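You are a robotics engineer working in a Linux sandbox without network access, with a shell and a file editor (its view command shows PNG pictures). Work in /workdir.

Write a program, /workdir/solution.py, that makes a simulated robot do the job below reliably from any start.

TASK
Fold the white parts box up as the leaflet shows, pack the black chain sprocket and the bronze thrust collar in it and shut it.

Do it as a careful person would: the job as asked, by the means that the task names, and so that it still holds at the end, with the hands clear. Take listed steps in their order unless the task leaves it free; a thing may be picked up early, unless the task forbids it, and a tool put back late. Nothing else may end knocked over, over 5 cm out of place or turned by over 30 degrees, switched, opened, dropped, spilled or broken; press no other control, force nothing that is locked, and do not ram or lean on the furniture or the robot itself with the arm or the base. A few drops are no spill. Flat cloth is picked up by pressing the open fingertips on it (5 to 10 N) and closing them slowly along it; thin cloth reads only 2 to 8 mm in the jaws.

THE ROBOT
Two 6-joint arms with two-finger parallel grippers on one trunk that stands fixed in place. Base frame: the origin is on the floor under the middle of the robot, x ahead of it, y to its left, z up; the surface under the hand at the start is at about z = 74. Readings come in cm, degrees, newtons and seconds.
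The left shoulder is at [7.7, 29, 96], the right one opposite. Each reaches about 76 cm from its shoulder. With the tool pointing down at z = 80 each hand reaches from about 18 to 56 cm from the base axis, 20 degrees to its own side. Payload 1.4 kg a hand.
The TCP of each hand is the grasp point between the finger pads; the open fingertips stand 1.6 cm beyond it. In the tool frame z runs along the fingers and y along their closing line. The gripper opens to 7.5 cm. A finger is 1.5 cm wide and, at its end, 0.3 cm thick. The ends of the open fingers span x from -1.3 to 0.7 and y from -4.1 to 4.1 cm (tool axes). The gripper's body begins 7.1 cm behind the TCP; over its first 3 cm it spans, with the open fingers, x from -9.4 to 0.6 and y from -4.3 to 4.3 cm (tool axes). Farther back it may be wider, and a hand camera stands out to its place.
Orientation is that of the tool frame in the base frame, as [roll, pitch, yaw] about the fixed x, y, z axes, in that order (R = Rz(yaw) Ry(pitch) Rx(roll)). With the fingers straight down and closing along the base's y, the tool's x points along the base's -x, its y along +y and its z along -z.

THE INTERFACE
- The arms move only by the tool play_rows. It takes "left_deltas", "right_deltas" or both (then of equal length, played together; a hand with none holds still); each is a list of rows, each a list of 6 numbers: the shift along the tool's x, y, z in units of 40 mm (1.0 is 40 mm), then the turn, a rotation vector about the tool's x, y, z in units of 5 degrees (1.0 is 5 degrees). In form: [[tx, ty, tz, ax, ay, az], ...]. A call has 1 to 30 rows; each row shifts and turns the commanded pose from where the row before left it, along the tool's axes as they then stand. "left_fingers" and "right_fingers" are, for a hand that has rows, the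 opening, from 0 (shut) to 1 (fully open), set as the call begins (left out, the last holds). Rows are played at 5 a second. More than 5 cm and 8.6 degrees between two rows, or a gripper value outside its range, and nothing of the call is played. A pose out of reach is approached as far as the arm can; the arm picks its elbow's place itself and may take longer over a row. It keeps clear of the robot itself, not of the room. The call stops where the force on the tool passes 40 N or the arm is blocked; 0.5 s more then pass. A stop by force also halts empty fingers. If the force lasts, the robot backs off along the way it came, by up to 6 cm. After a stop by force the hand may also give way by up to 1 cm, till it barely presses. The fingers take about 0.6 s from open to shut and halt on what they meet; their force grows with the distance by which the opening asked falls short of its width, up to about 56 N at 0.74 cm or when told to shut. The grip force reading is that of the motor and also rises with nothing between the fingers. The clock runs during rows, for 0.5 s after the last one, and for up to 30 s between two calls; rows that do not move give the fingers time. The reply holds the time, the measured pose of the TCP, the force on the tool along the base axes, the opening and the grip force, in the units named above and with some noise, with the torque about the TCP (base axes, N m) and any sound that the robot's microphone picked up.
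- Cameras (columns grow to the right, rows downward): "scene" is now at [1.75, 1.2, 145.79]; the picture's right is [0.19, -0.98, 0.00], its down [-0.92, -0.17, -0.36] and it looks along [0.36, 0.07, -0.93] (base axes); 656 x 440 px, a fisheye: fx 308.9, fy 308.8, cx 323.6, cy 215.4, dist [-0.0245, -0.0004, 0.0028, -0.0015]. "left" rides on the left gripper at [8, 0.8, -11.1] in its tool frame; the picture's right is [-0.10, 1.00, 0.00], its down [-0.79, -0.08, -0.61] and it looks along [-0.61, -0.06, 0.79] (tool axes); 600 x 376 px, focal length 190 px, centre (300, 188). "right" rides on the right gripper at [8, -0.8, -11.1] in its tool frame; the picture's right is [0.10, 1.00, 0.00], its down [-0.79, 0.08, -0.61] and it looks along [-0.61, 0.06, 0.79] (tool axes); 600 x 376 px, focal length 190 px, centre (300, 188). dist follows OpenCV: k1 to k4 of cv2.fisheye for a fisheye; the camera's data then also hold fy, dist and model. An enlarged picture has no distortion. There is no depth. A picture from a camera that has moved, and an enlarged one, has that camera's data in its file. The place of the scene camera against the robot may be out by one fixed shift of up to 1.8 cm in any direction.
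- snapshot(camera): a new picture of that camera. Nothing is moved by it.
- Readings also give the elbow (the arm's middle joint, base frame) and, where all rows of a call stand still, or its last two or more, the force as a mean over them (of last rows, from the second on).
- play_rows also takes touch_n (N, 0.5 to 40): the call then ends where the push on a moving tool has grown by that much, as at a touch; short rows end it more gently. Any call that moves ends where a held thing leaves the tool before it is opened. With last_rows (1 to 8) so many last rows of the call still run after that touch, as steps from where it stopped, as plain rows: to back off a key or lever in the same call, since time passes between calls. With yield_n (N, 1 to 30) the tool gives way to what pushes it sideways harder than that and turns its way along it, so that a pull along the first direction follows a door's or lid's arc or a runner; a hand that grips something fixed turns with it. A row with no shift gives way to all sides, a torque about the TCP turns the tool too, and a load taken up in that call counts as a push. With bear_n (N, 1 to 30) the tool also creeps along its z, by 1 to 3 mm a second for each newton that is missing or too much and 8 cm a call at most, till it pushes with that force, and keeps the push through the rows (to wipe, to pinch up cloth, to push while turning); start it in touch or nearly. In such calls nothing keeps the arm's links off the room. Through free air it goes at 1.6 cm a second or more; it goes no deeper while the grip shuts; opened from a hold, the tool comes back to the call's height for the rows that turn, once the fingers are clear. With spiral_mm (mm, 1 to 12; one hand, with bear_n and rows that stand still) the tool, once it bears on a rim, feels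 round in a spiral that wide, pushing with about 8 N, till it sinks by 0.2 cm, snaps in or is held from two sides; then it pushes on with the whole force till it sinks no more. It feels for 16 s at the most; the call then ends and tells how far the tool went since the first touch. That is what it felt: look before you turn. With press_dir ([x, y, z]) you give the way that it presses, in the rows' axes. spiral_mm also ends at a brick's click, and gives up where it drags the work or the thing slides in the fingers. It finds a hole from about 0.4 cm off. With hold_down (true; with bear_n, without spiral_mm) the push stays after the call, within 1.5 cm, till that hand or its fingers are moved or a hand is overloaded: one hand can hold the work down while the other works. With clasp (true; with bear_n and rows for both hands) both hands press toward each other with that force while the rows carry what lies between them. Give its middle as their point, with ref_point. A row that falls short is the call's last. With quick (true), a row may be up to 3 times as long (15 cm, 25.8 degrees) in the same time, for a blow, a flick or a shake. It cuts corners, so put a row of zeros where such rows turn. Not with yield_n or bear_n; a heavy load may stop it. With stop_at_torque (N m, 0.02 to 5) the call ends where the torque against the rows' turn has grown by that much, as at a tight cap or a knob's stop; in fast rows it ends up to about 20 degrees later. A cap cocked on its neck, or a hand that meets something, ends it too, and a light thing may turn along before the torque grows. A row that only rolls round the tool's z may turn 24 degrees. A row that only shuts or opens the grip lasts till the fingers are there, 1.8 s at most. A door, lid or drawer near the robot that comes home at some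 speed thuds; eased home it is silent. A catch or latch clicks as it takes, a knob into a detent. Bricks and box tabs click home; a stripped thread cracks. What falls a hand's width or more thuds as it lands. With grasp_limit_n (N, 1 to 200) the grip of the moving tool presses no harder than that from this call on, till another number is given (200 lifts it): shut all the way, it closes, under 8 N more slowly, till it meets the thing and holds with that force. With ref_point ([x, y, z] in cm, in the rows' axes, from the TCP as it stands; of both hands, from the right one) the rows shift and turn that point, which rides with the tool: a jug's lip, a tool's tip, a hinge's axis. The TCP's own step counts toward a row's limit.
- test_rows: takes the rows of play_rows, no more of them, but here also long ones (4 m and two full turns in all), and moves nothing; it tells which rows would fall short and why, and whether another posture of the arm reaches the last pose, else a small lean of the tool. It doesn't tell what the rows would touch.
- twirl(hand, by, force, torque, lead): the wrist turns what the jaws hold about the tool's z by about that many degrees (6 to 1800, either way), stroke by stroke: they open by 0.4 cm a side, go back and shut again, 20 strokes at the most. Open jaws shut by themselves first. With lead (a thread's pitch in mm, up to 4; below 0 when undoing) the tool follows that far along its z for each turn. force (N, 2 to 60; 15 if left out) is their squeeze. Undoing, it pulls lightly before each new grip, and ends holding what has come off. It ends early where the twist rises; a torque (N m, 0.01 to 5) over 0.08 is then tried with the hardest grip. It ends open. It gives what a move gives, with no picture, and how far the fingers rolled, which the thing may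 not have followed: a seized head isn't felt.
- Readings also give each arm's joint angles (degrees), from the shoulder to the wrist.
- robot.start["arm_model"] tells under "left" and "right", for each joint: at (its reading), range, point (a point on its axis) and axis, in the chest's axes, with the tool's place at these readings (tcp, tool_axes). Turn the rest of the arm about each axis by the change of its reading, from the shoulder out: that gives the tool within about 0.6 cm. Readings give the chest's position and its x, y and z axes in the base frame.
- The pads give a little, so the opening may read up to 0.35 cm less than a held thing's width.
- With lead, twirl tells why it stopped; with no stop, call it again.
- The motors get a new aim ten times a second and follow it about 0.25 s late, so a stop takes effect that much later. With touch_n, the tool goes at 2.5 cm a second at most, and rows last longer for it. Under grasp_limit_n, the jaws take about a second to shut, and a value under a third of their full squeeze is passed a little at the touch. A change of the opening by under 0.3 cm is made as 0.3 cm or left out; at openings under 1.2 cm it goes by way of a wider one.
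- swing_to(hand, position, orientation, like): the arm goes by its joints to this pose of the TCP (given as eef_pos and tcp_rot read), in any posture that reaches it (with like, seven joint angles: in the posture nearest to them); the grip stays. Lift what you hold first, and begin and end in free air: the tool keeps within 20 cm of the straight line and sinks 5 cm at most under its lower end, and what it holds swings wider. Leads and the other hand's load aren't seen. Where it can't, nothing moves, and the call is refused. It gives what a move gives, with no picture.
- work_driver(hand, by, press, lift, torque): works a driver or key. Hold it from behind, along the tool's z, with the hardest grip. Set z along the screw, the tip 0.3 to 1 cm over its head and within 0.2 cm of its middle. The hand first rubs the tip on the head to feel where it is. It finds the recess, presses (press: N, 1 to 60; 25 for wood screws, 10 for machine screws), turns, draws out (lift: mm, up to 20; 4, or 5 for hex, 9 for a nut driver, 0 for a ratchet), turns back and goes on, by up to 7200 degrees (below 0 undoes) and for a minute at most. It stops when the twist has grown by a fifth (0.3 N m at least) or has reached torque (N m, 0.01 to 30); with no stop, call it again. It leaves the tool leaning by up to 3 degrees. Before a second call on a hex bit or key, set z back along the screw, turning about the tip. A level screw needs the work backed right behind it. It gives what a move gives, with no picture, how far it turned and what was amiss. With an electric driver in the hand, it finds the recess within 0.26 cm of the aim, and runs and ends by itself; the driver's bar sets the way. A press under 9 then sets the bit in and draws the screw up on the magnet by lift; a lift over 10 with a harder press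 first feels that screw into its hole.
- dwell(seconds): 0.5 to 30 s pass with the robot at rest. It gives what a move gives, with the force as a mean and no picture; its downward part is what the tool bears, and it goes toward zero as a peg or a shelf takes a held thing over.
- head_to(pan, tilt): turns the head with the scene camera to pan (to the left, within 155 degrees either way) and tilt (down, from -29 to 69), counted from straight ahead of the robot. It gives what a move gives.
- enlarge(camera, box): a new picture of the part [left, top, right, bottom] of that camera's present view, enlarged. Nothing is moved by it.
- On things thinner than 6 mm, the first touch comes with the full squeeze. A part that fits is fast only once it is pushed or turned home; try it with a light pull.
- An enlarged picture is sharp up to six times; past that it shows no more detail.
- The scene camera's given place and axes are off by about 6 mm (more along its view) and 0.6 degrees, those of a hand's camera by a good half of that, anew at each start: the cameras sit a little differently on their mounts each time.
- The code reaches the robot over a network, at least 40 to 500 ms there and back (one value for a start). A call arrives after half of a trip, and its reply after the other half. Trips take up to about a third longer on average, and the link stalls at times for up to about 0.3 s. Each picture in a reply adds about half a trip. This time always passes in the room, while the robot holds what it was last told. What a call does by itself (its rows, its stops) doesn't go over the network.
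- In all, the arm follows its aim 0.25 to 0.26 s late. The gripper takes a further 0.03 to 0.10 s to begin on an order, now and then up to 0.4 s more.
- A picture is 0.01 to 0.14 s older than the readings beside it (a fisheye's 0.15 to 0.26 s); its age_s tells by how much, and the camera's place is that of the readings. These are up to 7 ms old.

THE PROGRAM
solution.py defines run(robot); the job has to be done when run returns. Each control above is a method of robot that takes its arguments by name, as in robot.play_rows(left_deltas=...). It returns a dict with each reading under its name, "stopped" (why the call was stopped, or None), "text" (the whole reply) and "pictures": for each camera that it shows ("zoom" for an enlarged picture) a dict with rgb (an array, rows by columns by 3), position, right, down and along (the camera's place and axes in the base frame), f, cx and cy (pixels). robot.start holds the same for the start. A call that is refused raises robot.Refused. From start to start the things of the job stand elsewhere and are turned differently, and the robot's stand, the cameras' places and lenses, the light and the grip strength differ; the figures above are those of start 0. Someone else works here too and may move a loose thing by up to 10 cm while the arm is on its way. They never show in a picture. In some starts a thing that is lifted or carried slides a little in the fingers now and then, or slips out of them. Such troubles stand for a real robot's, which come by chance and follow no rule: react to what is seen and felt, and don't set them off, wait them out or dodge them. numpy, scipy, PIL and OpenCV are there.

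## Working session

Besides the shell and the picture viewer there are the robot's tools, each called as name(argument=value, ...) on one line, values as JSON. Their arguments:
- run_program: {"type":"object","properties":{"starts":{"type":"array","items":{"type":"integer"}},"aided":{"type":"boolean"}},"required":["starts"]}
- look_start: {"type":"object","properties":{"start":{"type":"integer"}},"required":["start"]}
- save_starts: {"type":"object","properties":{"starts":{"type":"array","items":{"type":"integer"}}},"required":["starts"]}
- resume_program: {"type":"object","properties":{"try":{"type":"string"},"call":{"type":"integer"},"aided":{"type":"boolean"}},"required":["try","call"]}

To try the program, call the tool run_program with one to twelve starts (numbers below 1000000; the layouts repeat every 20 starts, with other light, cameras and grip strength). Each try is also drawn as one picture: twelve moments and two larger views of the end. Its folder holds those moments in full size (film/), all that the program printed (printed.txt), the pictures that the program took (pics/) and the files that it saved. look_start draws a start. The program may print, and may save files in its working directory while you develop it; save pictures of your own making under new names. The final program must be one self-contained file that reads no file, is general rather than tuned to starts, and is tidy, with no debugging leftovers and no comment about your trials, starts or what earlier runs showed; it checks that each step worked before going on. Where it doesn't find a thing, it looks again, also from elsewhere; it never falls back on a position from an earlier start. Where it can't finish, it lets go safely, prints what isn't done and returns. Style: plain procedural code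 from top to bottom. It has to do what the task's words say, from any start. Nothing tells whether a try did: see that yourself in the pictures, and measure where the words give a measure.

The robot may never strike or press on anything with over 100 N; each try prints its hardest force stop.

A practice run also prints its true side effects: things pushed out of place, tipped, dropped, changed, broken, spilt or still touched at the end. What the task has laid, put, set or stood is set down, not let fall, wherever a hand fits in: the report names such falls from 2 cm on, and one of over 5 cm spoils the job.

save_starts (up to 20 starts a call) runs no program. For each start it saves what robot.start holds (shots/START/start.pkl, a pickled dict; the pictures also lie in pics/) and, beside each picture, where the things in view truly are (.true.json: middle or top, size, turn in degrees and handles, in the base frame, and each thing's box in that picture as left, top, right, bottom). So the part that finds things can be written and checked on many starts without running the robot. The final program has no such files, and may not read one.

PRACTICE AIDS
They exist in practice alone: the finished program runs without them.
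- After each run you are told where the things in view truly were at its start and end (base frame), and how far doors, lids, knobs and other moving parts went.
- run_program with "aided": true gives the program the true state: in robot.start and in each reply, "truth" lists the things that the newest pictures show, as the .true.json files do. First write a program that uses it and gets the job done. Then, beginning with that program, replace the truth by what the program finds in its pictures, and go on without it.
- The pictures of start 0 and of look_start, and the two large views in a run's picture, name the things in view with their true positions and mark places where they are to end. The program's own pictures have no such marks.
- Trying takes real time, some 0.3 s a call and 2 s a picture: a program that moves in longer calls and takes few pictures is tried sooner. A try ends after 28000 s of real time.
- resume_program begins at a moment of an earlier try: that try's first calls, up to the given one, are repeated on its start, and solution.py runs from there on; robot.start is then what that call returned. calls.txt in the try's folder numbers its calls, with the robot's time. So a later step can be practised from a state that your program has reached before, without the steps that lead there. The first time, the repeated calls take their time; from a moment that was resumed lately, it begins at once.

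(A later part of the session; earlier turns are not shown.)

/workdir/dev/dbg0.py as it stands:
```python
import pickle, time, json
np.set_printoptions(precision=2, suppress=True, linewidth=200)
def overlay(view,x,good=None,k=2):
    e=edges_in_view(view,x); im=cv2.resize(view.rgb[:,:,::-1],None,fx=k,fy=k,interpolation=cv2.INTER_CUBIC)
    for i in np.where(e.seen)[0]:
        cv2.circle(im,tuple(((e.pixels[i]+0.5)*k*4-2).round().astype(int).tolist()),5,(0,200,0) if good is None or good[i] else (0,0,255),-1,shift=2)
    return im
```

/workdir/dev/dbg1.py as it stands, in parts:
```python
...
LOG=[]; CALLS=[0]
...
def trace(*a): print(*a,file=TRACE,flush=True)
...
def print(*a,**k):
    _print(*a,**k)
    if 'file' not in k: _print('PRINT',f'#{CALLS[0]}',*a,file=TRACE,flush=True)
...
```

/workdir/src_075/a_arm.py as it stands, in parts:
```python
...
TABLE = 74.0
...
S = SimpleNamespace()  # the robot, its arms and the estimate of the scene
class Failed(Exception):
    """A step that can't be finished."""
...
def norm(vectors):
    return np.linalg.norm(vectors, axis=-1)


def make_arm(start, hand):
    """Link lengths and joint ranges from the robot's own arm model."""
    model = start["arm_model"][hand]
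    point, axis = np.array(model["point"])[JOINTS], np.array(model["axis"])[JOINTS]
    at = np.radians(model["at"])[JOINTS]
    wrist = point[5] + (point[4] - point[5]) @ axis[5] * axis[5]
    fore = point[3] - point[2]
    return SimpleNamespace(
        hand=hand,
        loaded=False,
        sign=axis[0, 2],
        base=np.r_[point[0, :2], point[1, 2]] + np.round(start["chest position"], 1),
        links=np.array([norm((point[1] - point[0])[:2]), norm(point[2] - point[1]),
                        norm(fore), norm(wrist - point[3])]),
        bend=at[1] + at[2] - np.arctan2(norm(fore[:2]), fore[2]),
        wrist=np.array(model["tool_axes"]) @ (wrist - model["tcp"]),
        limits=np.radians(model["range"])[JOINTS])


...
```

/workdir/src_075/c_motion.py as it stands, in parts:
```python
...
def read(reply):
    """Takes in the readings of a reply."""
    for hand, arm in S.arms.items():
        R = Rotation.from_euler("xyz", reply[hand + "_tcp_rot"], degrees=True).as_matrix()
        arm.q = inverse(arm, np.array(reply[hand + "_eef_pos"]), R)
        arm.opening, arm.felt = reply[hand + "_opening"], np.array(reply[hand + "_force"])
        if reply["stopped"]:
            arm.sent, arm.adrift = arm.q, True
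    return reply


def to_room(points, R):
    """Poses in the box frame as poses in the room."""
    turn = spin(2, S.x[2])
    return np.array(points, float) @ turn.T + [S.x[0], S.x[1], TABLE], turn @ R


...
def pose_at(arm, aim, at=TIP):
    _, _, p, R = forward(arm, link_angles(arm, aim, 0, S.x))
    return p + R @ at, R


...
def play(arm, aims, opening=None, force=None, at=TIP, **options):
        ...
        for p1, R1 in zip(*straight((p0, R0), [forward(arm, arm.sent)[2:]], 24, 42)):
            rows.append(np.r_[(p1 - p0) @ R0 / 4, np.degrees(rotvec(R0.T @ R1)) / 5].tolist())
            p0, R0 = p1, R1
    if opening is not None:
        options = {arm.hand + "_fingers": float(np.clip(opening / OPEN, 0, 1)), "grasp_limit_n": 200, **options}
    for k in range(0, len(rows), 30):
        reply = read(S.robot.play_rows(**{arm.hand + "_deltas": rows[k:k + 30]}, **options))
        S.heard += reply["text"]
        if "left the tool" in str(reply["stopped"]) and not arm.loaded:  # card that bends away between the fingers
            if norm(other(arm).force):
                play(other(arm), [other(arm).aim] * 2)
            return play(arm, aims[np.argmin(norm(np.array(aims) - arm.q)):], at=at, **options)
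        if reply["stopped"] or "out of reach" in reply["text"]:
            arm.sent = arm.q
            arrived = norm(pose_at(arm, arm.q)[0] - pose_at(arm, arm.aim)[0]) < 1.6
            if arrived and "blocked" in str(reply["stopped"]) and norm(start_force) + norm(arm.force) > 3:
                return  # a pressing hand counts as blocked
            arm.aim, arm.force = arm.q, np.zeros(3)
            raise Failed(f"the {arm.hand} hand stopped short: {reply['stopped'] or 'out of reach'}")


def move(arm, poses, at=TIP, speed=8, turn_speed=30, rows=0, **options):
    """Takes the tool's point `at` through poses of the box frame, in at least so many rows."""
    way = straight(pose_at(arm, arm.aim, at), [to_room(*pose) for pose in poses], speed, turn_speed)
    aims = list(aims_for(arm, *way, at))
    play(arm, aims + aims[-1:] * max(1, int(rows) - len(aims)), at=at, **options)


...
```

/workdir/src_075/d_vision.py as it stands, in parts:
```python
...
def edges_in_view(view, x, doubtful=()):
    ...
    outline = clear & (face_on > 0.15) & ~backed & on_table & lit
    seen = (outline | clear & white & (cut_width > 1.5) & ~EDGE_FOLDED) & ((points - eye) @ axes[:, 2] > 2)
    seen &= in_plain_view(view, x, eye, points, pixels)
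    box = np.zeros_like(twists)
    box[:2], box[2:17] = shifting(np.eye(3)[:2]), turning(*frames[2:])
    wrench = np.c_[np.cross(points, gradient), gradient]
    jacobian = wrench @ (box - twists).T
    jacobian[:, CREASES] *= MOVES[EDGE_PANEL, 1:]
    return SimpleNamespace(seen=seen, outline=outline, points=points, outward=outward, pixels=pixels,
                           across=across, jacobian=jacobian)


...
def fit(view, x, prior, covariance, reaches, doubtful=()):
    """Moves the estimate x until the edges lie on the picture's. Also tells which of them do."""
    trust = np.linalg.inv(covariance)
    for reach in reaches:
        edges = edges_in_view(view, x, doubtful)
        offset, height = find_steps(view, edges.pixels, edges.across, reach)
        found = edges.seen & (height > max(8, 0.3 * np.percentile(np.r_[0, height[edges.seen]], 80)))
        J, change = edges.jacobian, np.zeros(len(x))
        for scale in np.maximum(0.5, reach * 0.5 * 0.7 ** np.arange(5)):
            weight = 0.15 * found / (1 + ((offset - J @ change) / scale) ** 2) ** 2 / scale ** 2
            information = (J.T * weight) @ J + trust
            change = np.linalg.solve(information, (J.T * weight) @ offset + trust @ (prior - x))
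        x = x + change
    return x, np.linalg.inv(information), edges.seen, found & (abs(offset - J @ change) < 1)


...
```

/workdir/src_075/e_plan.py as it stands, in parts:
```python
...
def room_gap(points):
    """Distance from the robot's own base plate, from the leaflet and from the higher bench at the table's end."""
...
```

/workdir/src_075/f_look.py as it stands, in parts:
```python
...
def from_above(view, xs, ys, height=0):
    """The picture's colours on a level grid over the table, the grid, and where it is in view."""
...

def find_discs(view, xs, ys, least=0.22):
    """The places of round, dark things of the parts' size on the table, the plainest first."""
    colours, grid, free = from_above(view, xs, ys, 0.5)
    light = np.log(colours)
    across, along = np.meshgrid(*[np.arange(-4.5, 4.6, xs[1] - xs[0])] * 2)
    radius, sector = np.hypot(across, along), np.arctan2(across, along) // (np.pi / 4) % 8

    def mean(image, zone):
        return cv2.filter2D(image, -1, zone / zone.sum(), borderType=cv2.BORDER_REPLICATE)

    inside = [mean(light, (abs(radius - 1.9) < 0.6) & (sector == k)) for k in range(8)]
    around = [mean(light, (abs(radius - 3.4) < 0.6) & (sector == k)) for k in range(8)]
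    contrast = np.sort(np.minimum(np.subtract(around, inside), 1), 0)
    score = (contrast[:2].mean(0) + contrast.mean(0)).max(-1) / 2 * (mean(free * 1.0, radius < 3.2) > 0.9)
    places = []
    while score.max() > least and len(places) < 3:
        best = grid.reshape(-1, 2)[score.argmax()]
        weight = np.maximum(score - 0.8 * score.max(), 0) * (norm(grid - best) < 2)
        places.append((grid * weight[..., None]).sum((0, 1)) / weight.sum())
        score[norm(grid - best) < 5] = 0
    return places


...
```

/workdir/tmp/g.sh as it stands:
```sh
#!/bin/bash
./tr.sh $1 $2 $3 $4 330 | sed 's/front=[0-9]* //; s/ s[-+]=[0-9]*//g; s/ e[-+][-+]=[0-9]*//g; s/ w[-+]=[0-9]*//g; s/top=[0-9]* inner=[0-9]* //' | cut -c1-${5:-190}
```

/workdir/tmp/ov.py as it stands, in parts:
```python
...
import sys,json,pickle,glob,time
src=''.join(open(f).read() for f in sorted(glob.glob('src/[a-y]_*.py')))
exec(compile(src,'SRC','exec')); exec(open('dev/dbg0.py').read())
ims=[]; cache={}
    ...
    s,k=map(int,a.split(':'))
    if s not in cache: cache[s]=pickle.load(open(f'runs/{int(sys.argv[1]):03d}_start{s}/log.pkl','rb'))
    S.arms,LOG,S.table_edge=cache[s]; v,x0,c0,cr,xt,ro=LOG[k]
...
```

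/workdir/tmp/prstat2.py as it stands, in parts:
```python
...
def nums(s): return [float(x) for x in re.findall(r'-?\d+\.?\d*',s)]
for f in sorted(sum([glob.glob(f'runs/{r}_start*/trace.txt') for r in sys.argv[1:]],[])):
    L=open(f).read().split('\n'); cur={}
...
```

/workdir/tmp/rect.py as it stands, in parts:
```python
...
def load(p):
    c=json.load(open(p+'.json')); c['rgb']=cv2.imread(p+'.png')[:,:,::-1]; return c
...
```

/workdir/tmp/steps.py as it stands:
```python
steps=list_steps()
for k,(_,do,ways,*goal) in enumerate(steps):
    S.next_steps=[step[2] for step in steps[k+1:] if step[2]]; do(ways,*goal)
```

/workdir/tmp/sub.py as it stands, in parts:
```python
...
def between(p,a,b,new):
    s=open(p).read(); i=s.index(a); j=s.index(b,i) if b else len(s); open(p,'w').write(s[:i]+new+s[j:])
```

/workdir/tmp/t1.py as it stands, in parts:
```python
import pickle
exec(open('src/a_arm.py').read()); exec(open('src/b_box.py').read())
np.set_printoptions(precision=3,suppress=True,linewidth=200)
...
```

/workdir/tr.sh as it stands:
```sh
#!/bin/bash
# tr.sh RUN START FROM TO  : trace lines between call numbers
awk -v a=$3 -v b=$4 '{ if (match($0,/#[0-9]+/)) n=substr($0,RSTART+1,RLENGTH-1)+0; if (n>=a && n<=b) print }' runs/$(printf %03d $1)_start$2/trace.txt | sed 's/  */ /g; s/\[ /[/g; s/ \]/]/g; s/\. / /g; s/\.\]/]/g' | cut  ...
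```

```bash
cd /workdir && export OMP_NUM_THREADS=1; ./tr.sh 76 28 63 100 150 | grep -v "take:1[0268]\|steer" | head -30; ls runs/076_start28/pics | grep scene.png | tail -8; python3 - <<'E'
import cv2,glob,numpy as np
f=sorted(glob.glob('/workdir/runs/076_start28/pics/*_scene.png'))[-4:]
im=[cv2.resize(cv2.imread(x),None,fx=1.3,fy=1.3) for x in f]
cv2.imwrite('/workdir/tmp/a.png',np.vstack([np.hstack(im[:2]),np.hstack(im[2:])]))
E
```

```text
#63 set_down:7 r [-12.4 -35.1 9] d [-0.1 0.2 -0] F [1 1 -2] op 4.28 g 0 tip [28.9 -32.9 83.1] est [[53.9, -3.2], [24.1, -19.7]] bla[55.1, -3.4, 74.8]t
#64 travel:9 r [20.9 -15.2 9] d [0.3 0.6 0.4] F [-10 -1 -1] op 7.48 g 0 B[30.0, 4.0, 74.1],19,0
#73 take:17 r [20.5 -15.5 0] d [-0 0.1 0.4] F [3 -0 8] op 3.62 g 1 tip [53.4 -3.4 74.3] est [[53.7, -3.5], [29.0, -33.0]] bla[55.2, -3.7, 74.8]t0 bro[
#75 convey:4 r [20.5 -15.5 1.5] d [-0.5 -0.1 -0.4] F [-1 -1 -3] op 2.69 g 50 tip [53.1 -3.7 75.2] est [[53.7, -3.5], [29.0, -33.0]] bla[54.8, -3.9, 75
#76 convey:4 r [20.7 -15.5 2.7] d [-0.6 -0.2 -0.8] F [-1 0 -3] op 2.69 g 49 tip [53.3 -4 76.1] est [[53.7, -3.5], [29.0, -33.0]] bla[54.9, -3.9, 76.2]
#77 convey:4 r [9.7 -35.4 2.7] d [-0.6 -0.1 -1] F [6 -1 -3] op 2.69 g 50 tip [49.5 -26.4 75.8] est [[53.7, -3.5], [29.0, -33.0]] bla[50.9, -26.5, 75.9
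#78 convey:4 r [9.7 -35.4 2] d [-0.5 -0.1 -0.4] F [0 1 1] op 2.69 g 49 tip [49.6 -26.3 75.5] est [[53.7, -3.5], [29.0, -33.0]] bla[51.1, -26.4, 75.8]t
#81 convey:4 r [9.9 -35.3 0.5] d [-0.6 0.4 0.1] F [-1 -0 9] op 2.69 g 50 tip [49.3 -25.6 74.5] est [[53.7, -3.5], [29.0, -33.0]] bla[50.9, -25.9, 74.8
#82 set_down:5 r [9.9 -35.3 0.5] d [-0.5 0.6 0.1] F [-2 1 5] op 3.89 g 0 tip [49.4 -25.4 74.5] est [[53.7, -3.5], [29.0, -33.0]] bla[50.9, -25.9, 74.8
#83 set_down:7 r [9.9 -35.3 9] d [-0.2 0.5 -0.4] F [0 -0 -3] op 3.89 g 0 tip [49.8 -25.4 82.7] est [[53.7, -3.5], [29.0, -33.0]] bla[50.9, -25.9, 74.8
parts [array([50., -26]), array([29., -33])]
== 161 #83 CHECKPOINT 0 B[30.0, 4.0, 74.1],19,0
#84 park:3 r [-16 -37.5 23.6] d [-0.2 0.1 -0.2] F [-2 3 -3] op 3.89 g 0 B[30.0, 4.0, 74.1],19,0
#85 travel:9 l [-0 0 9] d [-0.6 -0.2 0] F [-2 4 1] op 7.50 g 0 B[30.0, 4.0, 74.1],19,0
 look 10 #86 l ok=True 94/0.96 dpose [-0.9 0.2] 0.4 {} 0.1s B[30.0, 4.0, 74.1],19,0
#87 touch_down:2 l [-0 0 1.3] d [-0.6 -0.3 0.1] F [-1 -0 3] op 7.50 g 0 B[30.0, 4.0, 74.1],19,0
#88 touch_down:3 l [-0 0 0.3] d [-0.7 -0.2 0.1] F [-0 -2 13] op 7.49 g 0 B[30.0, 4.0, 74.1],19,0
#89 drag:6 l [-0 0 0.3] d [0.2 0 0] F [-5 1 10] op 7.50 g 1 B[35.3, 8.2, 74.1],25,0
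#90 drag:7 l [-0 0 0.3] d [0.3 0.1 0] F [-2 3 10] op 7.50 g 0 B[35.3, 8.2, 74.1],25,0
#91 drag:8 l [-0 0 0.6] d [0.3 0.2 -0.2] F [-1 0 -2] op 7.50 g 0 B[35.3, 8.2, 74.2],25,0
== 178 #91 drag [35 9 0.3] B[35.3, 8.2, 74.2],25,0
#92 station:25 l [-0 0 9] d [-0.1 0.2 -0.2] F [0 1 -1] op 7.50 g 0 B[35.3, 8.2, 74.2],25,0
 look 11 #93 l ok=True 105/0.96 dpose [-1.1 0.5] 0.6 {} 0.1s B[35.3, 8.2, 74.2],25,0
#94 travel:9 l [-0 0 9] d [0 -0.1 -0.2] F [2 -4 -0] op 7.50 g 0 B[35.3, 8.2, 74.2],25,0
 look 12 #95 l ok=True 162/0.99 dpose [-1 0.5] 0.6 {} 0.1s B[35.3, 8.2, 74.2],25,0
#96 touch_down:2 l [-0 0 1.3] d [-0.1 -0.2 0.1] F [-0 -0 3] op 7.50 g 0 B[35.3, 8.2, 74.2],25,0
#97 touch_down:3 l [-0 0 0.3] d [-0.2 0.2 0.1] F [1 0 13] op 7.48 g 0 B[35.3, 8.2, 74.1],25,0
#98 drag:6 l [-0 0 0.3] d [0 -0.3 0.1] F [-3 8 9] op 7.50 g 0 B[37.8, 5.2, 74.1],25,0
#99 drag:7 l [-0 0 0.3] d [-0.1 -0.3 0.1] F [-0 2 9] op 7.49 g 0 B[37.8, 5.2, 74.1],25,0
#100 drag:8 l [-0 0 0.6] d [-0.2 -0.2 -0.1] F [-1 1 -2] op 7.50 g 0 B[37.8, 5.2, 74.2],25,0
604_scene.png
606_scene.png
608_scene.png
612_scene.png
618_scene.png
620_scene.png
622_scene.png
626_scene.png
```

View /workdir/tmp/a.png

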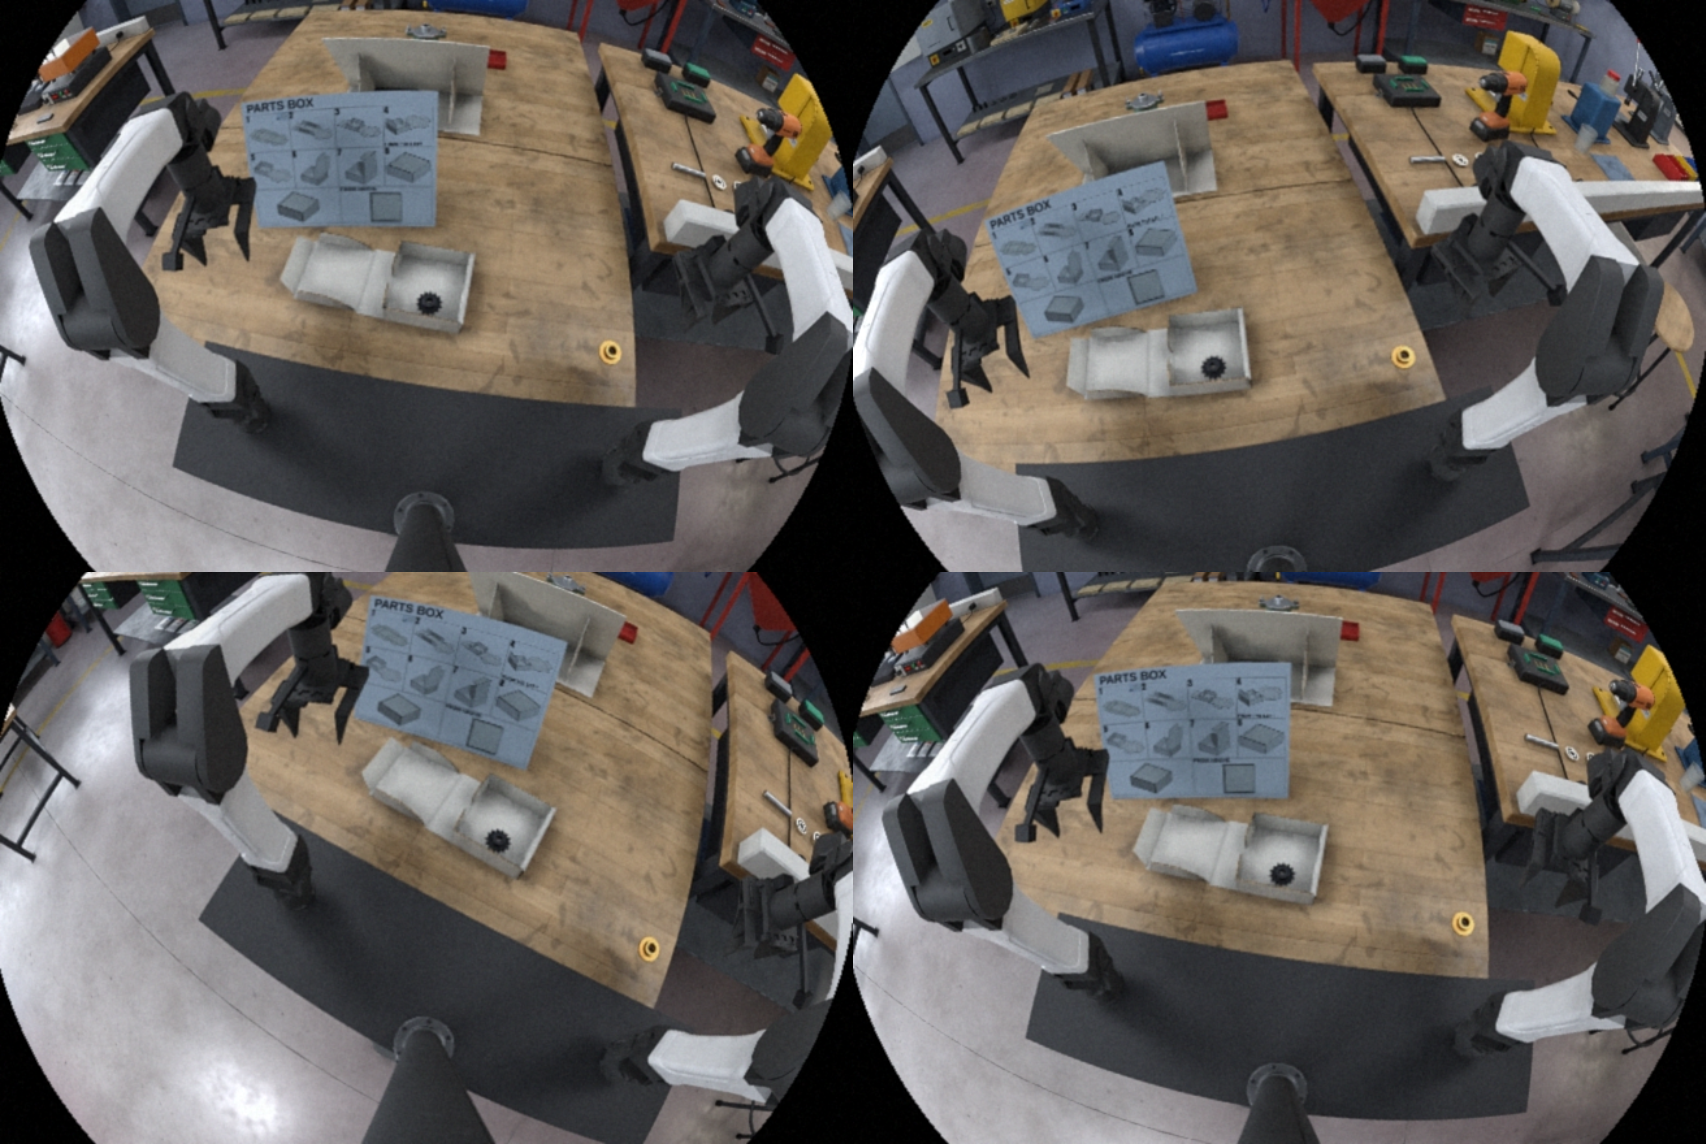

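```bash
cd /workdir; ls runs | tail -3; diff -rq src src_075; ls tmp/*.py | tr '\n' ' '; cat tmp/sub.py; cat runs/076_start28/pics/626_scene.json | head -c 600; ls shots/0 shots/0/pics
```

```text
076_start30
076_start33
076_start35
tmp/ac.py tmp/an.py tmp/an2.py tmp/an3.py tmp/an4.py tmp/an5.py tmp/an6.py tmp/cal1.py tmp/cal2.py tmp/dr.py tmp/dr2.py tmp/e.py tmp/e1.py tmp/e_prise.py tmp/ears.py tmp/ed1.py tmp/ed2.py tmp/ed3.py tmp/ed4.py tmp/ed5.py tmp/f1.py tmp/f2.py tmp/f3.py tmp/fitout.py tmp/g.py tmp/g_fold_sweep.py tmp/in1.py tmp/lay.py tmp/lid.py tmp/lid2.py tmp/old_fold.py tmp/ops1.py tmp/ops2.py tmp/ops3.py tmp/ops4.py tmp/ov.py tmp/plate.py tmp/prstat.py tmp/prstat2.py tmp/q.py tmp/r.py tmp/r1.py tmp/rect.py tmp/run_all.py tmp/run_from.py tmp/run_lid.py tmp/run_lid2.py tmp/run_lid3.py tmp/run_lid4.py tmp/run_r2.py tmp/run_r3.py tmp/run_r4.py tmp/run_r5.py tmp/run_roll.py tmp/s1.py tmp/slot.py tmp/steps.py tmp/sub.py tmp/sv.py tmp/t1.py tmp/t2.py tmp/t3.py tmp/t4.py tmp/t5.py tmp/t6.py tmp/t7.py tmp/top.py tmp/tri.py tmp/v1.py tmp/v2.py tmp/v3.py tmp/v4.py tmp/v5.py tmp/x1.py tmp/z.py def sub(p,*pairs):
    s=open(p).read()
    for a,b in zip(pairs[::2],pairs[1::2]):
        assert s.count(a)==1,(p,a,s.count(a)); s=s.replace(a,b)
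    open(p,'w').write(s)
def between(p,a,b,new):
    s=open(p).read(); i=s.index(a); j=s.index(b,i) if b else len(s); open(p,'w').write(s[:i]+new+s[j:])
{"position": [2.84, 1.3, 146.61], "right": [0.173, -0.9849, 0.0], "down": [-0.87, -0.1528, -0.4688], "along": [0.4617, 0.0811, -0.8833], "f": 308.9, "cx": 323.6, "cy": 215.4, "fy": 308.8, "dist": [-0.0245, -0.0004, 0.0028, -0.0015], "model": "fisheye", "age_s": 0.193}shots/0:
pics
start.pkl

shots/0/pics:
000_left.json
000_left.png
000_left.true.json
000_right.json
000_right.png
000_right.true.json
000_scene.json
000_scene.png
000_scene.true.json
```

```bash
cd /workdir && export OMP_NUM_THREADS=1; cat > tmp/d1.py <<'E'
import sys,json,pickle,glob,time,re
src=''.join(open(f).read() for f in sorted(glob.glob('src/[a-y]_*.py')))
src=src.replace("        places.append((grid * weight","        SC.append(score.max()); places.append((grid * weight").replace("len(places) < 3","len(places) < 4")
if len(sys.argv)>1: src=src.replace("    light = np.log(colours)\n","    light = np.log(colours)\n    light = np.dstack([light, %s*(light[..., 2] - light[..., 0])])\n"%sys.argv[1])
exec(compile(src,'SRC','exec')); exec(open('dev/dbg0.py').read())
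for d in sorted(glob.glob('runs/07[0-6]_start*')):
    try:
        S.arms,LOG,S.table_edge=pickle.load(open(d+'/log.pkl','rb')); t=open(d+'/trace.txt').read()
        room=re.search(r'^room (\S+) (\S+) .*\] (\[\[.*\]\])',t,re.M); P0=np.array(json.loads(room[3])); end=float(room[2])
        P1=np.array(eval(re.search(r'^parts (.*)',t,re.M)[1].replace('array','list')))
        k=pickle.load(open(d+'/ck_0.pkl','rb'))[0]; S.leaflet=k['leaflet']; S.table_end=end
    except Exception as e: continue
    views=[(L[0],L[1],L[4],P0 if i==0 else np.r_[P0,P1]) for i,L in enumerate(LOG) if L[0].name=='scene']
    views=views[:1]+views[1:][-1:]
    try: views+=[(s[0],s[1],s[3],P1) for s in pickle.load(open(d+'/scenes.pkl','rb'))[1]][-1:]
    except Exception: pass
    out=[]
    for v,x,xt,P in views:
        S.x=x.copy(); SC=[]; pl=find_discs(v,np.arange(S.table_edge,75,0.4),np.arange(end,55,0.4),0.1)
        out.append(' '.join(('T' if norm(P-p).min()<4 else 'F')+f'{s:.2f}' for p,s in zip(pl,SC) if room_gap(np.r_[p,TABLE])>1 and norm(p-xt[:2])>9))
    print(d[5:],' | '.join(out))
E
python3 tmp/d1.py > tmp/o1.txt; python3 tmp/d1.py 1 > tmp/o2.txt; paste -d'\n' tmp/o1.txt tmp/o2.txt
```

```text
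076_start11 T0.97 T0.39 F0.19 | T0.89 T0.26 T0.19 | F0.17
076_start11 T0.97 T0.50 F0.19 | T0.89 T0.46 T0.19 | F0.17
076_start18 T0.82 T0.75 F0.16 | F0.24 F0.20 | F0.24
076_start18 T0.82 T0.75 F0.16 | F0.24 F0.20 | F0.24
076_start19 T0.97 T0.63 F0.15 F0.14 | F0.21 F0.20 | F0.21 F0.20
076_start19 T0.97 T0.63 F0.15 F0.14 | F0.22 F0.21 | F0.21 F0.21
076_start22 T0.90 T0.41 F0.16 | T0.79 T0.32 F0.19 F0.18 | T0.79 T0.33 F0.18 F0.17
076_start22 T0.90 T0.50 F0.16 | T0.79 T0.47 F0.19 F0.18 | T0.79 T0.48 F0.18 F0.17
076_start25 T0.91 T0.64 | F0.40 F0.23 | F0.46 F0.20
076_start25 T0.91 T0.64 | F0.40 F0.23 | F0.46 F0.20
076_start27 T0.75 T0.66 F0.18 F0.17 | T0.86 T0.23 F0.17 | F0.17 F0.15
076_start27 T0.75 T0.66 F0.18 F0.17 | T0.86 T0.36 F0.17 | F0.17 F0.15
076_start28 T0.85 T0.29 | F0.20 F0.19 F0.19 | F0.20 F0.19 F0.19
076_start28 T0.85 T0.46 | T0.29 F0.20 F0.19 | T0.29 F0.20 F0.19
076_start30 T0.72 T0.64 F0.20 | F0.26 F0.22 | F0.54 F0.26
076_start30 T0.72 T0.64 F0.20 | F0.26 F0.22 | F0.54 F0.26
076_start33 T0.95 T0.74 F0.20 F0.17 | T0.92 T0.36 F0.20 F0.18 | T0.46 F0.22 F0.20 F0.18
076_start33 T0.95 T0.74 F0.20 F0.17 | T0.92 T0.46 F0.20 F0.18 | T0.46 F0.22 F0.20 F0.18
076_start35 T0.78 T0.63 F0.17 F0.14 | T0.59 T0.56 F0.27 F0.23 | T0.58 T0.56 F0.27 F0.25
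076_start35 T0.78 T0.63 F0.17 F0.14 | T0.59 T0.56 F0.27 F0.23 | T0.58 T0.56 F0.27 F0.25
```

```bash
cd /workdir && export OMP_NUM_THREADS=1; python3 tmp/d1.py 1.6 > tmp/o1.txt; python3 tmp/d1.py 2.2 > tmp/o2.txt; paste -d'\n' tmp/o1.txt tmp/o2.txt; cat dry.py | head -80
```

```text
076_start11 T0.97 T0.79 F0.19 | T0.89 T0.72 T0.19 | 
076_start11 T1.00 T0.97 F0.26 | T0.94 T0.89 | 
076_start18 T0.84 T0.82 F0.16 | F0.24 F0.20 | F0.24
076_start18 T1.00 T0.82 | F0.24 F0.21 | F0.24 F0.22
076_start19 T0.97 T0.80 | F0.22 F0.21 | F0.21 F0.21
076_start19 T0.98 T0.97 F0.20 F0.20 | F0.21 | F0.21
076_start22 T0.90 T0.80 F0.16 | T0.79 T0.73 F0.24 F0.19 | T0.79 T0.75 F0.26 F0.18
076_start22 T0.99 T0.90 F0.22 F0.20 | T0.96 T0.79 F0.33 F0.26 | T0.97 T0.79 F0.35 F0.24
076_start25 T0.91 T0.80 | F0.40 F0.23 | F0.46 F0.20
076_start25 T1.00 T0.91 | F0.40 F0.23 | F0.46 F0.20
076_start27 T0.81 T0.75 F0.18 F0.17 | T0.86 T0.55 F0.17 | F0.17
076_start27 T1.00 T0.75 F0.23 F0.20 | T0.86 T0.75 F0.20 | F0.18
076_start28 T0.85 T0.73 | T0.46 F0.22 F0.20 | T0.46 F0.23 F0.20
076_start28 T0.96 T0.85 | T0.62 F0.31 F0.27 | T0.62 F0.31 F0.28
076_start30 T0.74 T0.72 F0.20 | F0.26 F0.22 | F0.54 F0.26
076_start30 T0.94 T0.72 F0.20 F0.20 | F0.26 F0.22 | F0.54 F0.26
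076_start33 T0.95 T0.86 F0.20 F0.17 | T0.92 T0.72 F0.20 F0.18 | T0.46 F0.22 F0.20 F0.18
076_start33 T1.00 T0.95 F0.21 F0.20 | T0.96 T0.92 F0.22 | T0.46 F0.23 F0.22
076_start35 T0.78 T0.76 F0.17 F0.14 | T0.78 T0.59 F0.27 F0.23 | T0.79 T0.58 F0.27 F0.25
076_start35 T0.98 T0.78 F0.20 F0.19 | T1.00 T0.59 F0.27 F0.23 | T1.00 T0.58 F0.27 F0.25
# offline dry run: usage dry.py START [steps-expression]; ideal robot, no vision
import sys,json,pickle,glob,time,traceback
src=''.join(open(f).read() for f in sorted(glob.glob('src/[a-y]_*.py'))); exec(compile(src,'SRC','exec'))
np.set_printoptions(precision=1,suppress=True,linewidth=200)
n=int(sys.argv[1]); st=pickle.load(open(f'shots/{n}/start.pkl','rb')); T={}
for c in ['scene','left','right']:
    for t in json.load(open(f'shots/{n}/pics/000_{c}.true.json'))['things']: T[t['name']]=t
LAY=[(39,14.9,6),(43.1,10.2,0),(40.1,18.2,12),(38.8,12.5,9),(31.2,20.8,-15),(38.7,28.8,0),(39.1,4.6,0),(43.4,20.4,14),(30,4,19),(32.4,17.6,30),(40.4,20.8,7),(28.4,18.3,-17),(40.9,16.2,-27),(39.6,19.6,-4),(32.9,12.2,-37),(31.9,14.1,25),(41.6,17.3,23),(30.7,15.1,-17),(28.8,29.9,-160),(33.8,5.4,-4)]
S.arms={h:make_arm(st,h) for h in HANDS}; read(dict(st,stopped=None)); x,y,a=LAY[n]; start_estimate(x,y,np.radians(a)); S.safe_height=8; S.next_steps=[]
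try: R=json.load(open('tmp/room.json'))[str(n)]
except Exception: R=dict(edge=min(25,x-8),foot=[{0:65,8:48,6:51}.get(n,57),25],yaw=-90,parts=[T[k]['centre'][:2] for k in ('black chain sprocket','bronze thrust collar') if k in T])
S.table_edge=R['edge']; S.table_end=R['end']; S.leaflet=SimpleNamespace(foot=np.array([*R['foot'],TABLE]),axes=spin(2,np.radians(R['yaw']+90))@spin(1,np.radians(15))@spin(2,-np.pi/2),half_width=22)
S.parts=[np.array(p) for p in R['parts']]
CLOCK=[0,0]; LAST=[None]
def panel_gap(c,r):
    turns,shifts=panel_frames(S.x)[:2]; out={}
    for k,nm in enumerate(NAMES):
        if abs(turns[k][2,2])>.99 and shifts[k][2]<TABLE+.5 and turns[k][2,2]>0: continue
        p=(c-shifts[k])@turns[k]; o=np.array(PANELS[nm][3]); s=np.roll(o,-1,0)-o; w=s[:,::-1]*[1,-1]/norm(s)[:,None]
        b=np.maximum((p[...,:2]@w.T-(o*w).sum(1)).max(-1),0); out[nm]=(np.hypot(b,p[...,2])-r-.15).min()
    return out
def play(arm,aims,opening=None,force=None,at=TIP,**o):
    if opening is not None: arm.opening=max(opening,.2)
    S.heard='click'
    if opening==0 and o.get('grasp_limit_n')==12: arm.opening=6.7
    Q=np.array(aims); Qt=Q+sag(arm,Q); c,r=balls(arm,Qt,arm.opening); c2,r2=balls(other(arm),other(arm).aim,other(arm).opening)
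    w=[(norm(c[:,:,None]-c2)-r[:,None]-r2).min(),(room_gap(c)-r).min(),slack(arm,Q).min(),(c[:,2:,2]-r[2:]).min()-TABLE]
    f=sys._getframe(1)
    while f.f_code.co_name in('move','glide','<listcomp>','pin','touch_down','travel','rise','park'): f=f.f_back
    mine=f.f_locals.get('way',f.f_locals.get('work')); nm=getattr(mine,'name',None)
    skip=[k for k in NAMES if nm in lineage(k) or k in lineage(nm)[:3]*(nm in('inner','lid','flap','back'))] if nm and mine.arm is arm else []
    hit={k:round(float(g),1) for k,g in panel_gap(c,r).items() if g<0 and k not in skip and f.f_code.co_name not in('drag','carry')}
    hit={k:g for k,g in hit.items() if not (f.f_code.co_name=='roll_front' and k[0]=='ear' and k[2]<0)}
    if w[0]<4.5 or w[1]<.7 or w[2]<1 or w[3]<0 or hit: print('  TIGHT',f.f_code.co_name,f.f_lineno-f.f_code.co_firstlineno,arm.hand[0],'arms/room/joint/table',np.round(w,1),hit)
    arm.aim=arm.sent=arm.q=Q[-1]; CLOCK[0]+=0.2*len(Q)+0.8*(1+(len(Q)-1)//30); CLOCK[1]+=1; return True
def look(arm): CLOCK[0]+=.6; S.doubt={}
S.doubt={}; S.way=None
def picture(c): return None
def find_discs(v,xs,ys): return [np.array([xs.mean(),ys.mean()])]
def see(*a,**k): return True
def parts_inside(arm): return [np.array([-2.9,0,0])]*(2-len(S.parts))
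def fit_fingertips(v): pass
def convey(arm,poses,**o): arm.opening=2.8; move(arm,poses,**o)
def wrap(name):
    f=globals()[name]
    def g(*a,**k):
        t=time.time(); r=f(*a,**k)
        if name in('drag','carry'): print(' ',name,a[0].arm.hand[0],'to',S.x[:2],np.degrees(S.x[2]).round())
        elif name=='station': LAST[0]=r; CLOCK[0]+=time.time()-t
        else: print(f'{CLOCK[0]:.0f}s {CLOCK[1]}',name,getattr(a[0][0],'name','') if a else '',LAST[0] and LAST[0].arm.hand[0],f'cpu {time.time()-t:.1f}')
        return r
    globals()[name]=g
for k in 'drag carry station fold_flap fold_ear roll_front pack shut_lid'.split():
    if k in globals(): wrap(k)
_pick_up=pick_up
def pick_up(work,tilt):
    _pick_up(work,tilt); S.x[SLOT[work.name]]=np.radians(20)
def watch_lid(way,**r):
    if 'flap' in r: S.x[SLOT['flap']]=np.pi/2
    return lid_slope()
_prise=prise
def prise(work,most):
    a=angle(work.name); _prise(work,most)
    S.x[SLOT[work.name]]=np.radians(18 if work.name=='inner' else 24 if a<5 else 62 if most<120 else 72)
def why(ways,box):
    box=np.array([[box[0],box[1],np.radians(box[2])]]); turn,shift=spin(2,box[0,2]),np.r_[box[0,:2],TABLE]
    for way in sorted(ways,key=lambda w:-margins(w,box)[0])[:4]:
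        out=[]; B=[]
        for arm,poses,op in way.poses:
            p,R=map(np.array,zip(*poses)); q=aims_for(arm,p@turn.T+shift,turn@R); sl=slack(arm,q); k=sl.argmin(); room=np.degrees(np.minimum(q[k]-arm.limits[:,0],arm.limits[:,1]-q[k]))
            c,r=balls(arm,q,op); B.append(c); out.append(f'{arm.hand[0]} slack {sl.min():.0f}@{k} J{room.argmin()+1 if room.min()<=sl.min()+.01 else "str"} room {(room_gap(c)-r).min():.1f}')
        if len(B)==2: g=(norm(B[0][:,:,None]-B[1][:,None])-r[:,None]-r).min((1,2)); out.append(f'gap {g}')
        print('   ',*out)
def survey(ways):
    boxes=np.stack(np.meshgrid(np.arange(26,47,1.5),np.arange(-12,36,3.),np.radians(np.arange(-48,49,8))),-1).reshape(-1,3); P,S.parts=S.parts,[]; boxes=boxes[blank_margins(boxes)>.7]; S.parts=P
    m=np.max([margins(w,boxes) for w in ways],0); o=m.argmax(); print('  n>1',(m>1).sum(),'of',len(m),'best',boxes[o,:2],np.degrees(boxes[o,2]).round(),m[o].round(1)); return boxes,m
def zoom(*a): pass
checkpoint=zoom
for arm in S.arms.values(): arm.aim=arm.sent=arm.q=parked(arm,0); arm.adrift=False; arm.force=np.zeros(3)
for arm in S.arms.values(): calibrate(arm)
```

```bash
cd /workdir && export OMP_NUM_THREADS=1; bash tmp/g.sh 76 11 385 420 170 | grep -v "park\|travel" | cut -c1-170; bash tmp/g.sh 76 11 495 545 170 | grep "==\|PRINT\|look" | cut -c1-170
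```

```text
 look 44 #385 l ok=True 142/0.82 dpose [-0.9 0.7] 1.5 {} 0.4s top=79 B[34.5, 2.1, 74.2],-3,0
== 857 #385 CHECKPOINT 9 top=79 B[34.5, 2.1, 74.2],-3,0
 look 45 #387 l ok=True 90/0.95 dpose [-1 0.7] 1.5 {} 0.1s B[34.5, 2.1, 74.2],-3,0
#388 pin:2 l [-8.7 22 1] d [-0.3 -0 -0.2] F [1 2 2] op 7.50 g 0 B[34.5, 2.1, 74.2],-3,0
#389 pin:3 l [-8.7 22 -0.3] d [-0.5 -0.1 0.5] F [-1 5 33] op 7.48 g 0 B[34.5, 2.1, 74.2],-3,0
#390 pin:4 l [-8.7 22 -0] d [-0.4 0 0.4] F [2 -1 20] op 7.46 g 0 B[34.5, 2.1, 74.2],-3,0
 >> left hand out of reach, approached as far as the arm can: row 1 (row 1: the arm would meet the robot's body; short by 1.7 cm and 2.0 degrees)
SHORT ROW
#391 pick_up:7 l [-9.9 22.1 0.2] d [0 0 0] F [-1 1 23] op 4.34 g 16 STOP B[34.4, 2.1, 74.2],-3,0
 >> stopped in row 2 (left hand): the arm was blocked (hand on something outside); the commanded pose is now the measured one
#392 unpin:1 l [-10.2 22 0.2] d [-1 0 0.3] F [-5 3 13] op 7.46 g 0 B[34.4, 2.1, 74.2],-3,0
#393 unpin:2 l [-10.1 22 5.3] d [0.7 -0 -0.4] F [-4 0 0] op 7.50 g 0 B[34.4, 2.1, 74.2],-3,0
== 876 #393 pick_up w- l 0 B[34.4, 2.1, 74.2],-3,0
 look 46 #396 l ok=True 93/0.97 dpose [-0.9 0.5] 1.2 {} 0.5s B[34.4, 2.1, 74.2],-3,0
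#397 pin:2 l [-8.7 22 1.1] d [-0.4 -0.2 -0.2] F [0 1 3] op 7.50 g 0 B[34.4, 2.1, 74.2],-3,0
#398 pin:3 l [-8.7 22 -0.2] d [-0.6 -0.2 0.5] F [-0 4 25] op 7.49 g 0 B[34.4, 2.1, 74.2],-3,0
#399 pin:4 l [-8.7 22 0.1] d [-0.8 -0.2 0.2] F [-0 1 12] op 7.49 g 0 B[34.4, 2.1, 74.2],-3,0
 >> left hand out of reach, approached as far as the arm can: row 1 (row 1: the arm would meet the robot's body; short by 0.9 cm and 1.0 degrees)
 >> stopped in row 2 (left hand): the force on the tool passed its limit at 40 N (the readings are from after the stop); the commanded pose is now the measured one
SHORT ROW
#400 pick_up:7 l [-9.8 21.9 0.4] d [0 0 0] F [-2 3 9] op 5.50 g 0 STOP B[34.6, 2.0, 74.2],-4,0
#401 unpin:1 l [-10.2 22 0.2] d [0.3 -0.1 0.2] F [3 -1 9] op 7.49 g 0 B[34.8, 1.8, 74.2],-6,0
#402 unpin:2 l [-10.1 22 5.3] d [0.4 -0.1 -0.2] F [-4 -0 0] op 7.50 g 0 B[34.8, 1.8, 74.2],-6,0
== 891 #402 pick_up w- l 1.5 B[34.8, 1.8, 74.2],-6,0
 look 47 #405 l ok=True 92/0.96 dpose [-0.9 0.6] 2.5 {} 0.5s B[34.8, 1.8, 74.2],-6,0
#406 pin:2 l [-8.7 22 0.9] d [-0.3 0.2 -0.1] F [-0 -1 2] op 7.50 g 0 B[34.8, 1.8, 74.2],-6,0
#407 pin:3 l [-8.7 22 -0.4] d [-0.6 0 0.7] F [-1 3 29] op 7.48 g 0 B[34.8, 1.8, 74.2],-6,0
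#408 pin:4 l [-8.7 22 -0.1] d [-0.6 0.2 0.6] F [0 -1 22] op 7.46 g 0 B[34.8, 1.8, 74.2],-6,0
 >> left hand out of reach, approached as far as the arm can: row 1 (row 1: the arm would meet the robot's body; short by 0.5 cm and 1.0 degrees)
SHORT ROW
#409 pick_up:7 l [-10.4 22.2 0.1] d [0 0 0] F [3 1 19] op 4.21 g 9 STOP B[34.7, 1.9, 74.2],-5,0
#410 unpin:1 l [-10.2 22 0.2] d [1.1 0.2 -0] F [1 2 22] op 7.45 g 0 B[34.8, 1.8, 74.2],-6,0
#411 unpin:2 l [-10.1 22 5.3] d [-3.6 1.3 -1.7] F [-3 1 2] op 7.50 g 0 B[34.5, 2.2, 74.1],-4,0
== 907 #411 pick_up w- l -1.5 B[34.5, 2.2, 74.1],-4,0
 look 48 #413 l ok=True 84/0.93 dpose [-1.4 0.2] 0.8 {} 0.5s B[34.5, 2.2, 74.1],-4,0
#414 pin:2 l [-8.7 22 1.2] d [-5.1 1.3 -0.5] F [-4 4 29] op 7.43 g 0 B[34.5, 2.2, 74.2],-4,0
 >> left hand out of reach, approached as far as the arm can: row 4 (row 4: the arm would meet the robot's body; short by 0.4 cm and 0.0 degrees)
 >> stopped in row 4 (left hand): the force on the tool passed its limit at 46 N (the readings are from after the stop); the commanded pose is now the measured one
SHORT ROW
#415 pin:3 l [-13.6 23.1 0.9] d [0 0 0] F [-3 2 13] op 7.48 g 0 STOP B[34.5, 2.2, 74.2],-4,0
 >> stopped in row 4 (left hand): the force on the tool passed its limit at 48 N (the readings are from after the stop); the commanded pose is now the measured one
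#416 unpin:1 l [-13.5 23.1 0.9] d [0 0 0] F [-2 3 12] op 7.48 g 0 STOP B[34.5, 2.2, 74.2],-4,0
PRINT #416 the left hand stopped short: stopped in row 4 (left hand): the force on the tool passed its limit at 48 N (the readings are from after the stop); the commanded
 >> left hand out of reach, approached as far as the arm can: row 1 (row 1: the arm would meet the robot's body; short by 0.7 cm and 1.0 degrees)
SHORT ROW
#417 let_go:10 l [-13.6 23.1 0.9] d [0 0 0] F [-3 4 12] op 7.48 g 0 STOP B[34.5, 2.2, 74.2],-4,0
#418 rise:5 l [-13.6 23.1 9] d [0.3 -0.4 -0.4] F [-0 2 -3] op 7.50 g 0 B[34.5, 2.2, 74.2],-4,0
== 1051 #495 pick_up w- l 0 B[34.5, 2.1, 74.2],-5,0
 look 59 #498 l ok=True 92/0.97 dpose [-0.9 0.6] 1.5 {'e++': 2.4} 0.5s B[34.5, 2.1, 74.2],-5,0
== 1079 #507 pick_up w- l 1.5 B[34.6, 2.1, 74.2],-6,0
 look 60 #509 l ok=True 92/0.97 dpose [-1 0.6] 1.9 {'e++': 2.4} 0.5s B[34.6, 2.1, 74.2],-6,0
== 1104 #518 prise w- l 172 B[34.8, 1.9, 74.2],-8,0
 look 61 #521 l ok=True 92/0.97 dpose [-1 0.6] 1.8 {'e++': 2.5} 0.5s B[34.8, 1.9, 74.2],-8,0
== 1131 #528 bend w- l 132 B[34.4, 1.8, 74.2],-8,0
 look 62 #530 l ok=True 83/0.97 dpose [-0.9 0.6] 1.4 {'e++': 2.5} 0.5s B[34.4, 1.8, 74.2],-8,0
== 1156 #539 press_over w- l 159.3 B[34.3, 1.9, 74.2],-8,0
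 look 63 #541 l ok=True 111/0.95 dpose [-1 0.5] 1.7 {'e++': 2.5} 0.5s B[34.3, 1.9, 74.2],-8,0
== 1158 #541 CHECKPOINT 10 B[34.3, 1.9, 74.2],-8,0
 look 64 #543 l ok=True 256/0.87 dpose [-1.2 0.5] 1.5 {} 0.1s B[34.3, 1.9, 74.2],-8,0
```

```bash
cd /workdir && export OMP_NUM_THREADS=1; cat > tmp/ed6.py <<'E'
import sys; sys.path.insert(0,'tmp'); from sub import *
between('src/c_motion.py','''        if reply["stopped"] or "out of reach"''','''

def move(''','''        if reply["stopped"]:
            arrived = norm(pose_at(arm, arm.q)[0] - pose_at(arm, arm.aim)[0]) < 1.6
            if arrived and "blocked" in reply["stopped"] and norm(start_force) + norm(arm.force) > 3:
                return  # a pressing hand counts as blocked
            arm.aim, arm.force = arm.q, np.zeros(3)
            raise Failed(f"the {arm.hand} hand stopped short: {reply['stopped']}")
        arm.adrift |= "out of reach" in reply["text"]
    if "out of reach" in reply["text"] and norm(pose_at(arm, arm.q)[0] - pose_at(arm, arm.aim)[0]) > 3:
        raise Failed(f"the {arm.hand} hand can't get there")
''')
sub('src/c_motion.py','''str(reply["stopped"]) and not arm.loaded''','''str(reply["stopped"]) and not arm.loaded''')
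sub('src/a_arm.py','''        loaded=False,
''','''        loaded=False,
        adrift=False,
''')
sub('src/d_vision.py','''    return SimpleNamespace(seen=seen, outline=outline,''','''    glare = to_eye[:, 2] < 0.55  # the table behind these may shine as brightly as the card
    return SimpleNamespace(seen=seen, glare=glare, outline=outline,''',
'''points=points, outward=outward, pixels=pixels,
                           across=across, jacobian=jacobian)''','''points=points, outward=outward,
                           pixels=pixels, across=across, jacobian=jacobian)''',
'''    return x, np.linalg.inv(information), edges.seen, found''','''    return x, np.linalg.inv(information), found | edges.seen & ~edges.glare, found''')
sub('src/f_look.py','''def find_discs(view, xs, ys, least=0.22):
    """The places of round, dark things of the parts' size on the table, the plainest first."""
    colours, grid, free = from_above(view, xs, ys, 0.5)
    light = np.log(colours)
''','''def find_discs(view, xs, ys, least=0.29):
    """The places of round, dark or yellow things of the parts' size on the table, the plainest first."""
    colours, grid, free = from_above(view, xs, ys, 0.5)
    light = np.log(np.dstack([colours, (colours[..., 2] / colours[..., 0]) ** 1.6]))
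''')
E
python3 tmp/ed6.py; cat tmp/v4.py; sed -n 80,120p dry.py; cat tmp/all.sh
```

```text
# v4.py A [code] : replay all logged looks with white=min(g,b)-A*r ; summary
import sys,json,pickle,glob,time
src=''.join(open(f).read() for f in sorted(glob.glob('src/[a-y]_*.py')))
if len(sys.argv)>3: src=eval(sys.argv[3])
exec(compile(src,'SRC','exec')); exec(open('dev/dbg0.py').read())
short=lambda n: n if isinstance(n,str) else n[0][0]+''.join('-+'[k>0] for k in n[1:])
A=.5; SH=[]; ER=[]; PE=[]; bad=[]; T=time.time()
for r in sys.argv[2].split(','):
  for f in sorted(glob.glob(f'runs/{r}*/log.pkl')):
    S.arms,LOG,S.table_edge=pickle.load(open(f,'rb'))
    for k,(v,x0,c0,cr,xt,ro) in enumerate(LOG):
        if abs((x0-xt)[2])>.2 or k>(52 if '041' in f else 38) or k%int(sys.argv[1]): continue
        c=v.rgb.astype(np.float32); v.white=cv2.GaussianBlur(np.maximum(c[...,1:].min(2)-A*c[...,0],0) if A else c.min(2),(0,0),0.6)
        cr={n:((0,118) if n not in('back','lid') and n[0]!='ear' else b) for n,b in cr.items()}
        S.x,S.cov=x0.copy(),c0.copy(); S.x[4:6]=xt[4:6]; ok=see(v,cr,ro); second=False
        d=S.x-xt; d[SLOT['top']]=d[SLOT['inner']]=0
        if ok: SH.append(S.share); ER+=[abs(np.degrees(d[SLOT[n]])) for n in cr]; PE.append(np.r_[d[:2],np.degrees(d[2])])
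        if not ok or second or abs(d[CREASES]).max()>.07: bad.append(f"{f[6:8]}:{f.split('start')[1][:-8]}:{k}{v.name[0]} {'2nd ' if second and ok else ''}"+(str({short(n):(round(angle(n)),round(np.degrees(xt[SLOT[n]]))) for n in NAMES[1:] if abs(d[SLOT[n]])>.07}) if ok else 'FAIL'))
print(A,'n',len(SH),'share',np.percentile(SH,[0,3,10,50]),'crease err',np.percentile(ER,[50,90,97]),'pose sd',np.std(PE,0),f'{time.time()-T:.0f}s'); print(len(bad),'; '.join(bad).replace("'",''))
for arm in S.arms.values(): calibrate(arm)
put_aside(); print('parts',[np.round(p).tolist() for p in R['parts']],[p.round().tolist() for p in S.parts],round(CLOCK[0]))
exec(sys.argv[2] if len(sys.argv)>2 else open('tmp/steps.py').read())
#!/bin/bash
cd /workdir; seq ${1:-0} ${2:-19} | xargs -P2 -I{} sh -c 'python3 dry.py {} > tmp/dry_{}.txt 2>&1'
for n in $(seq ${1:-0} ${2:-19}); do echo "$n: drags $(grep -c ' drag ' tmp/dry_$n.txt) carries $(grep -c ' carry ' tmp/dry_$n.txt) | $(tail -1 tmp/dry_$n.txt)"; grep TIGHT tmp/dry_$n.txt | grep -v "hold_blank 3\|roll_front" | sort | uniq | head -4; done
```

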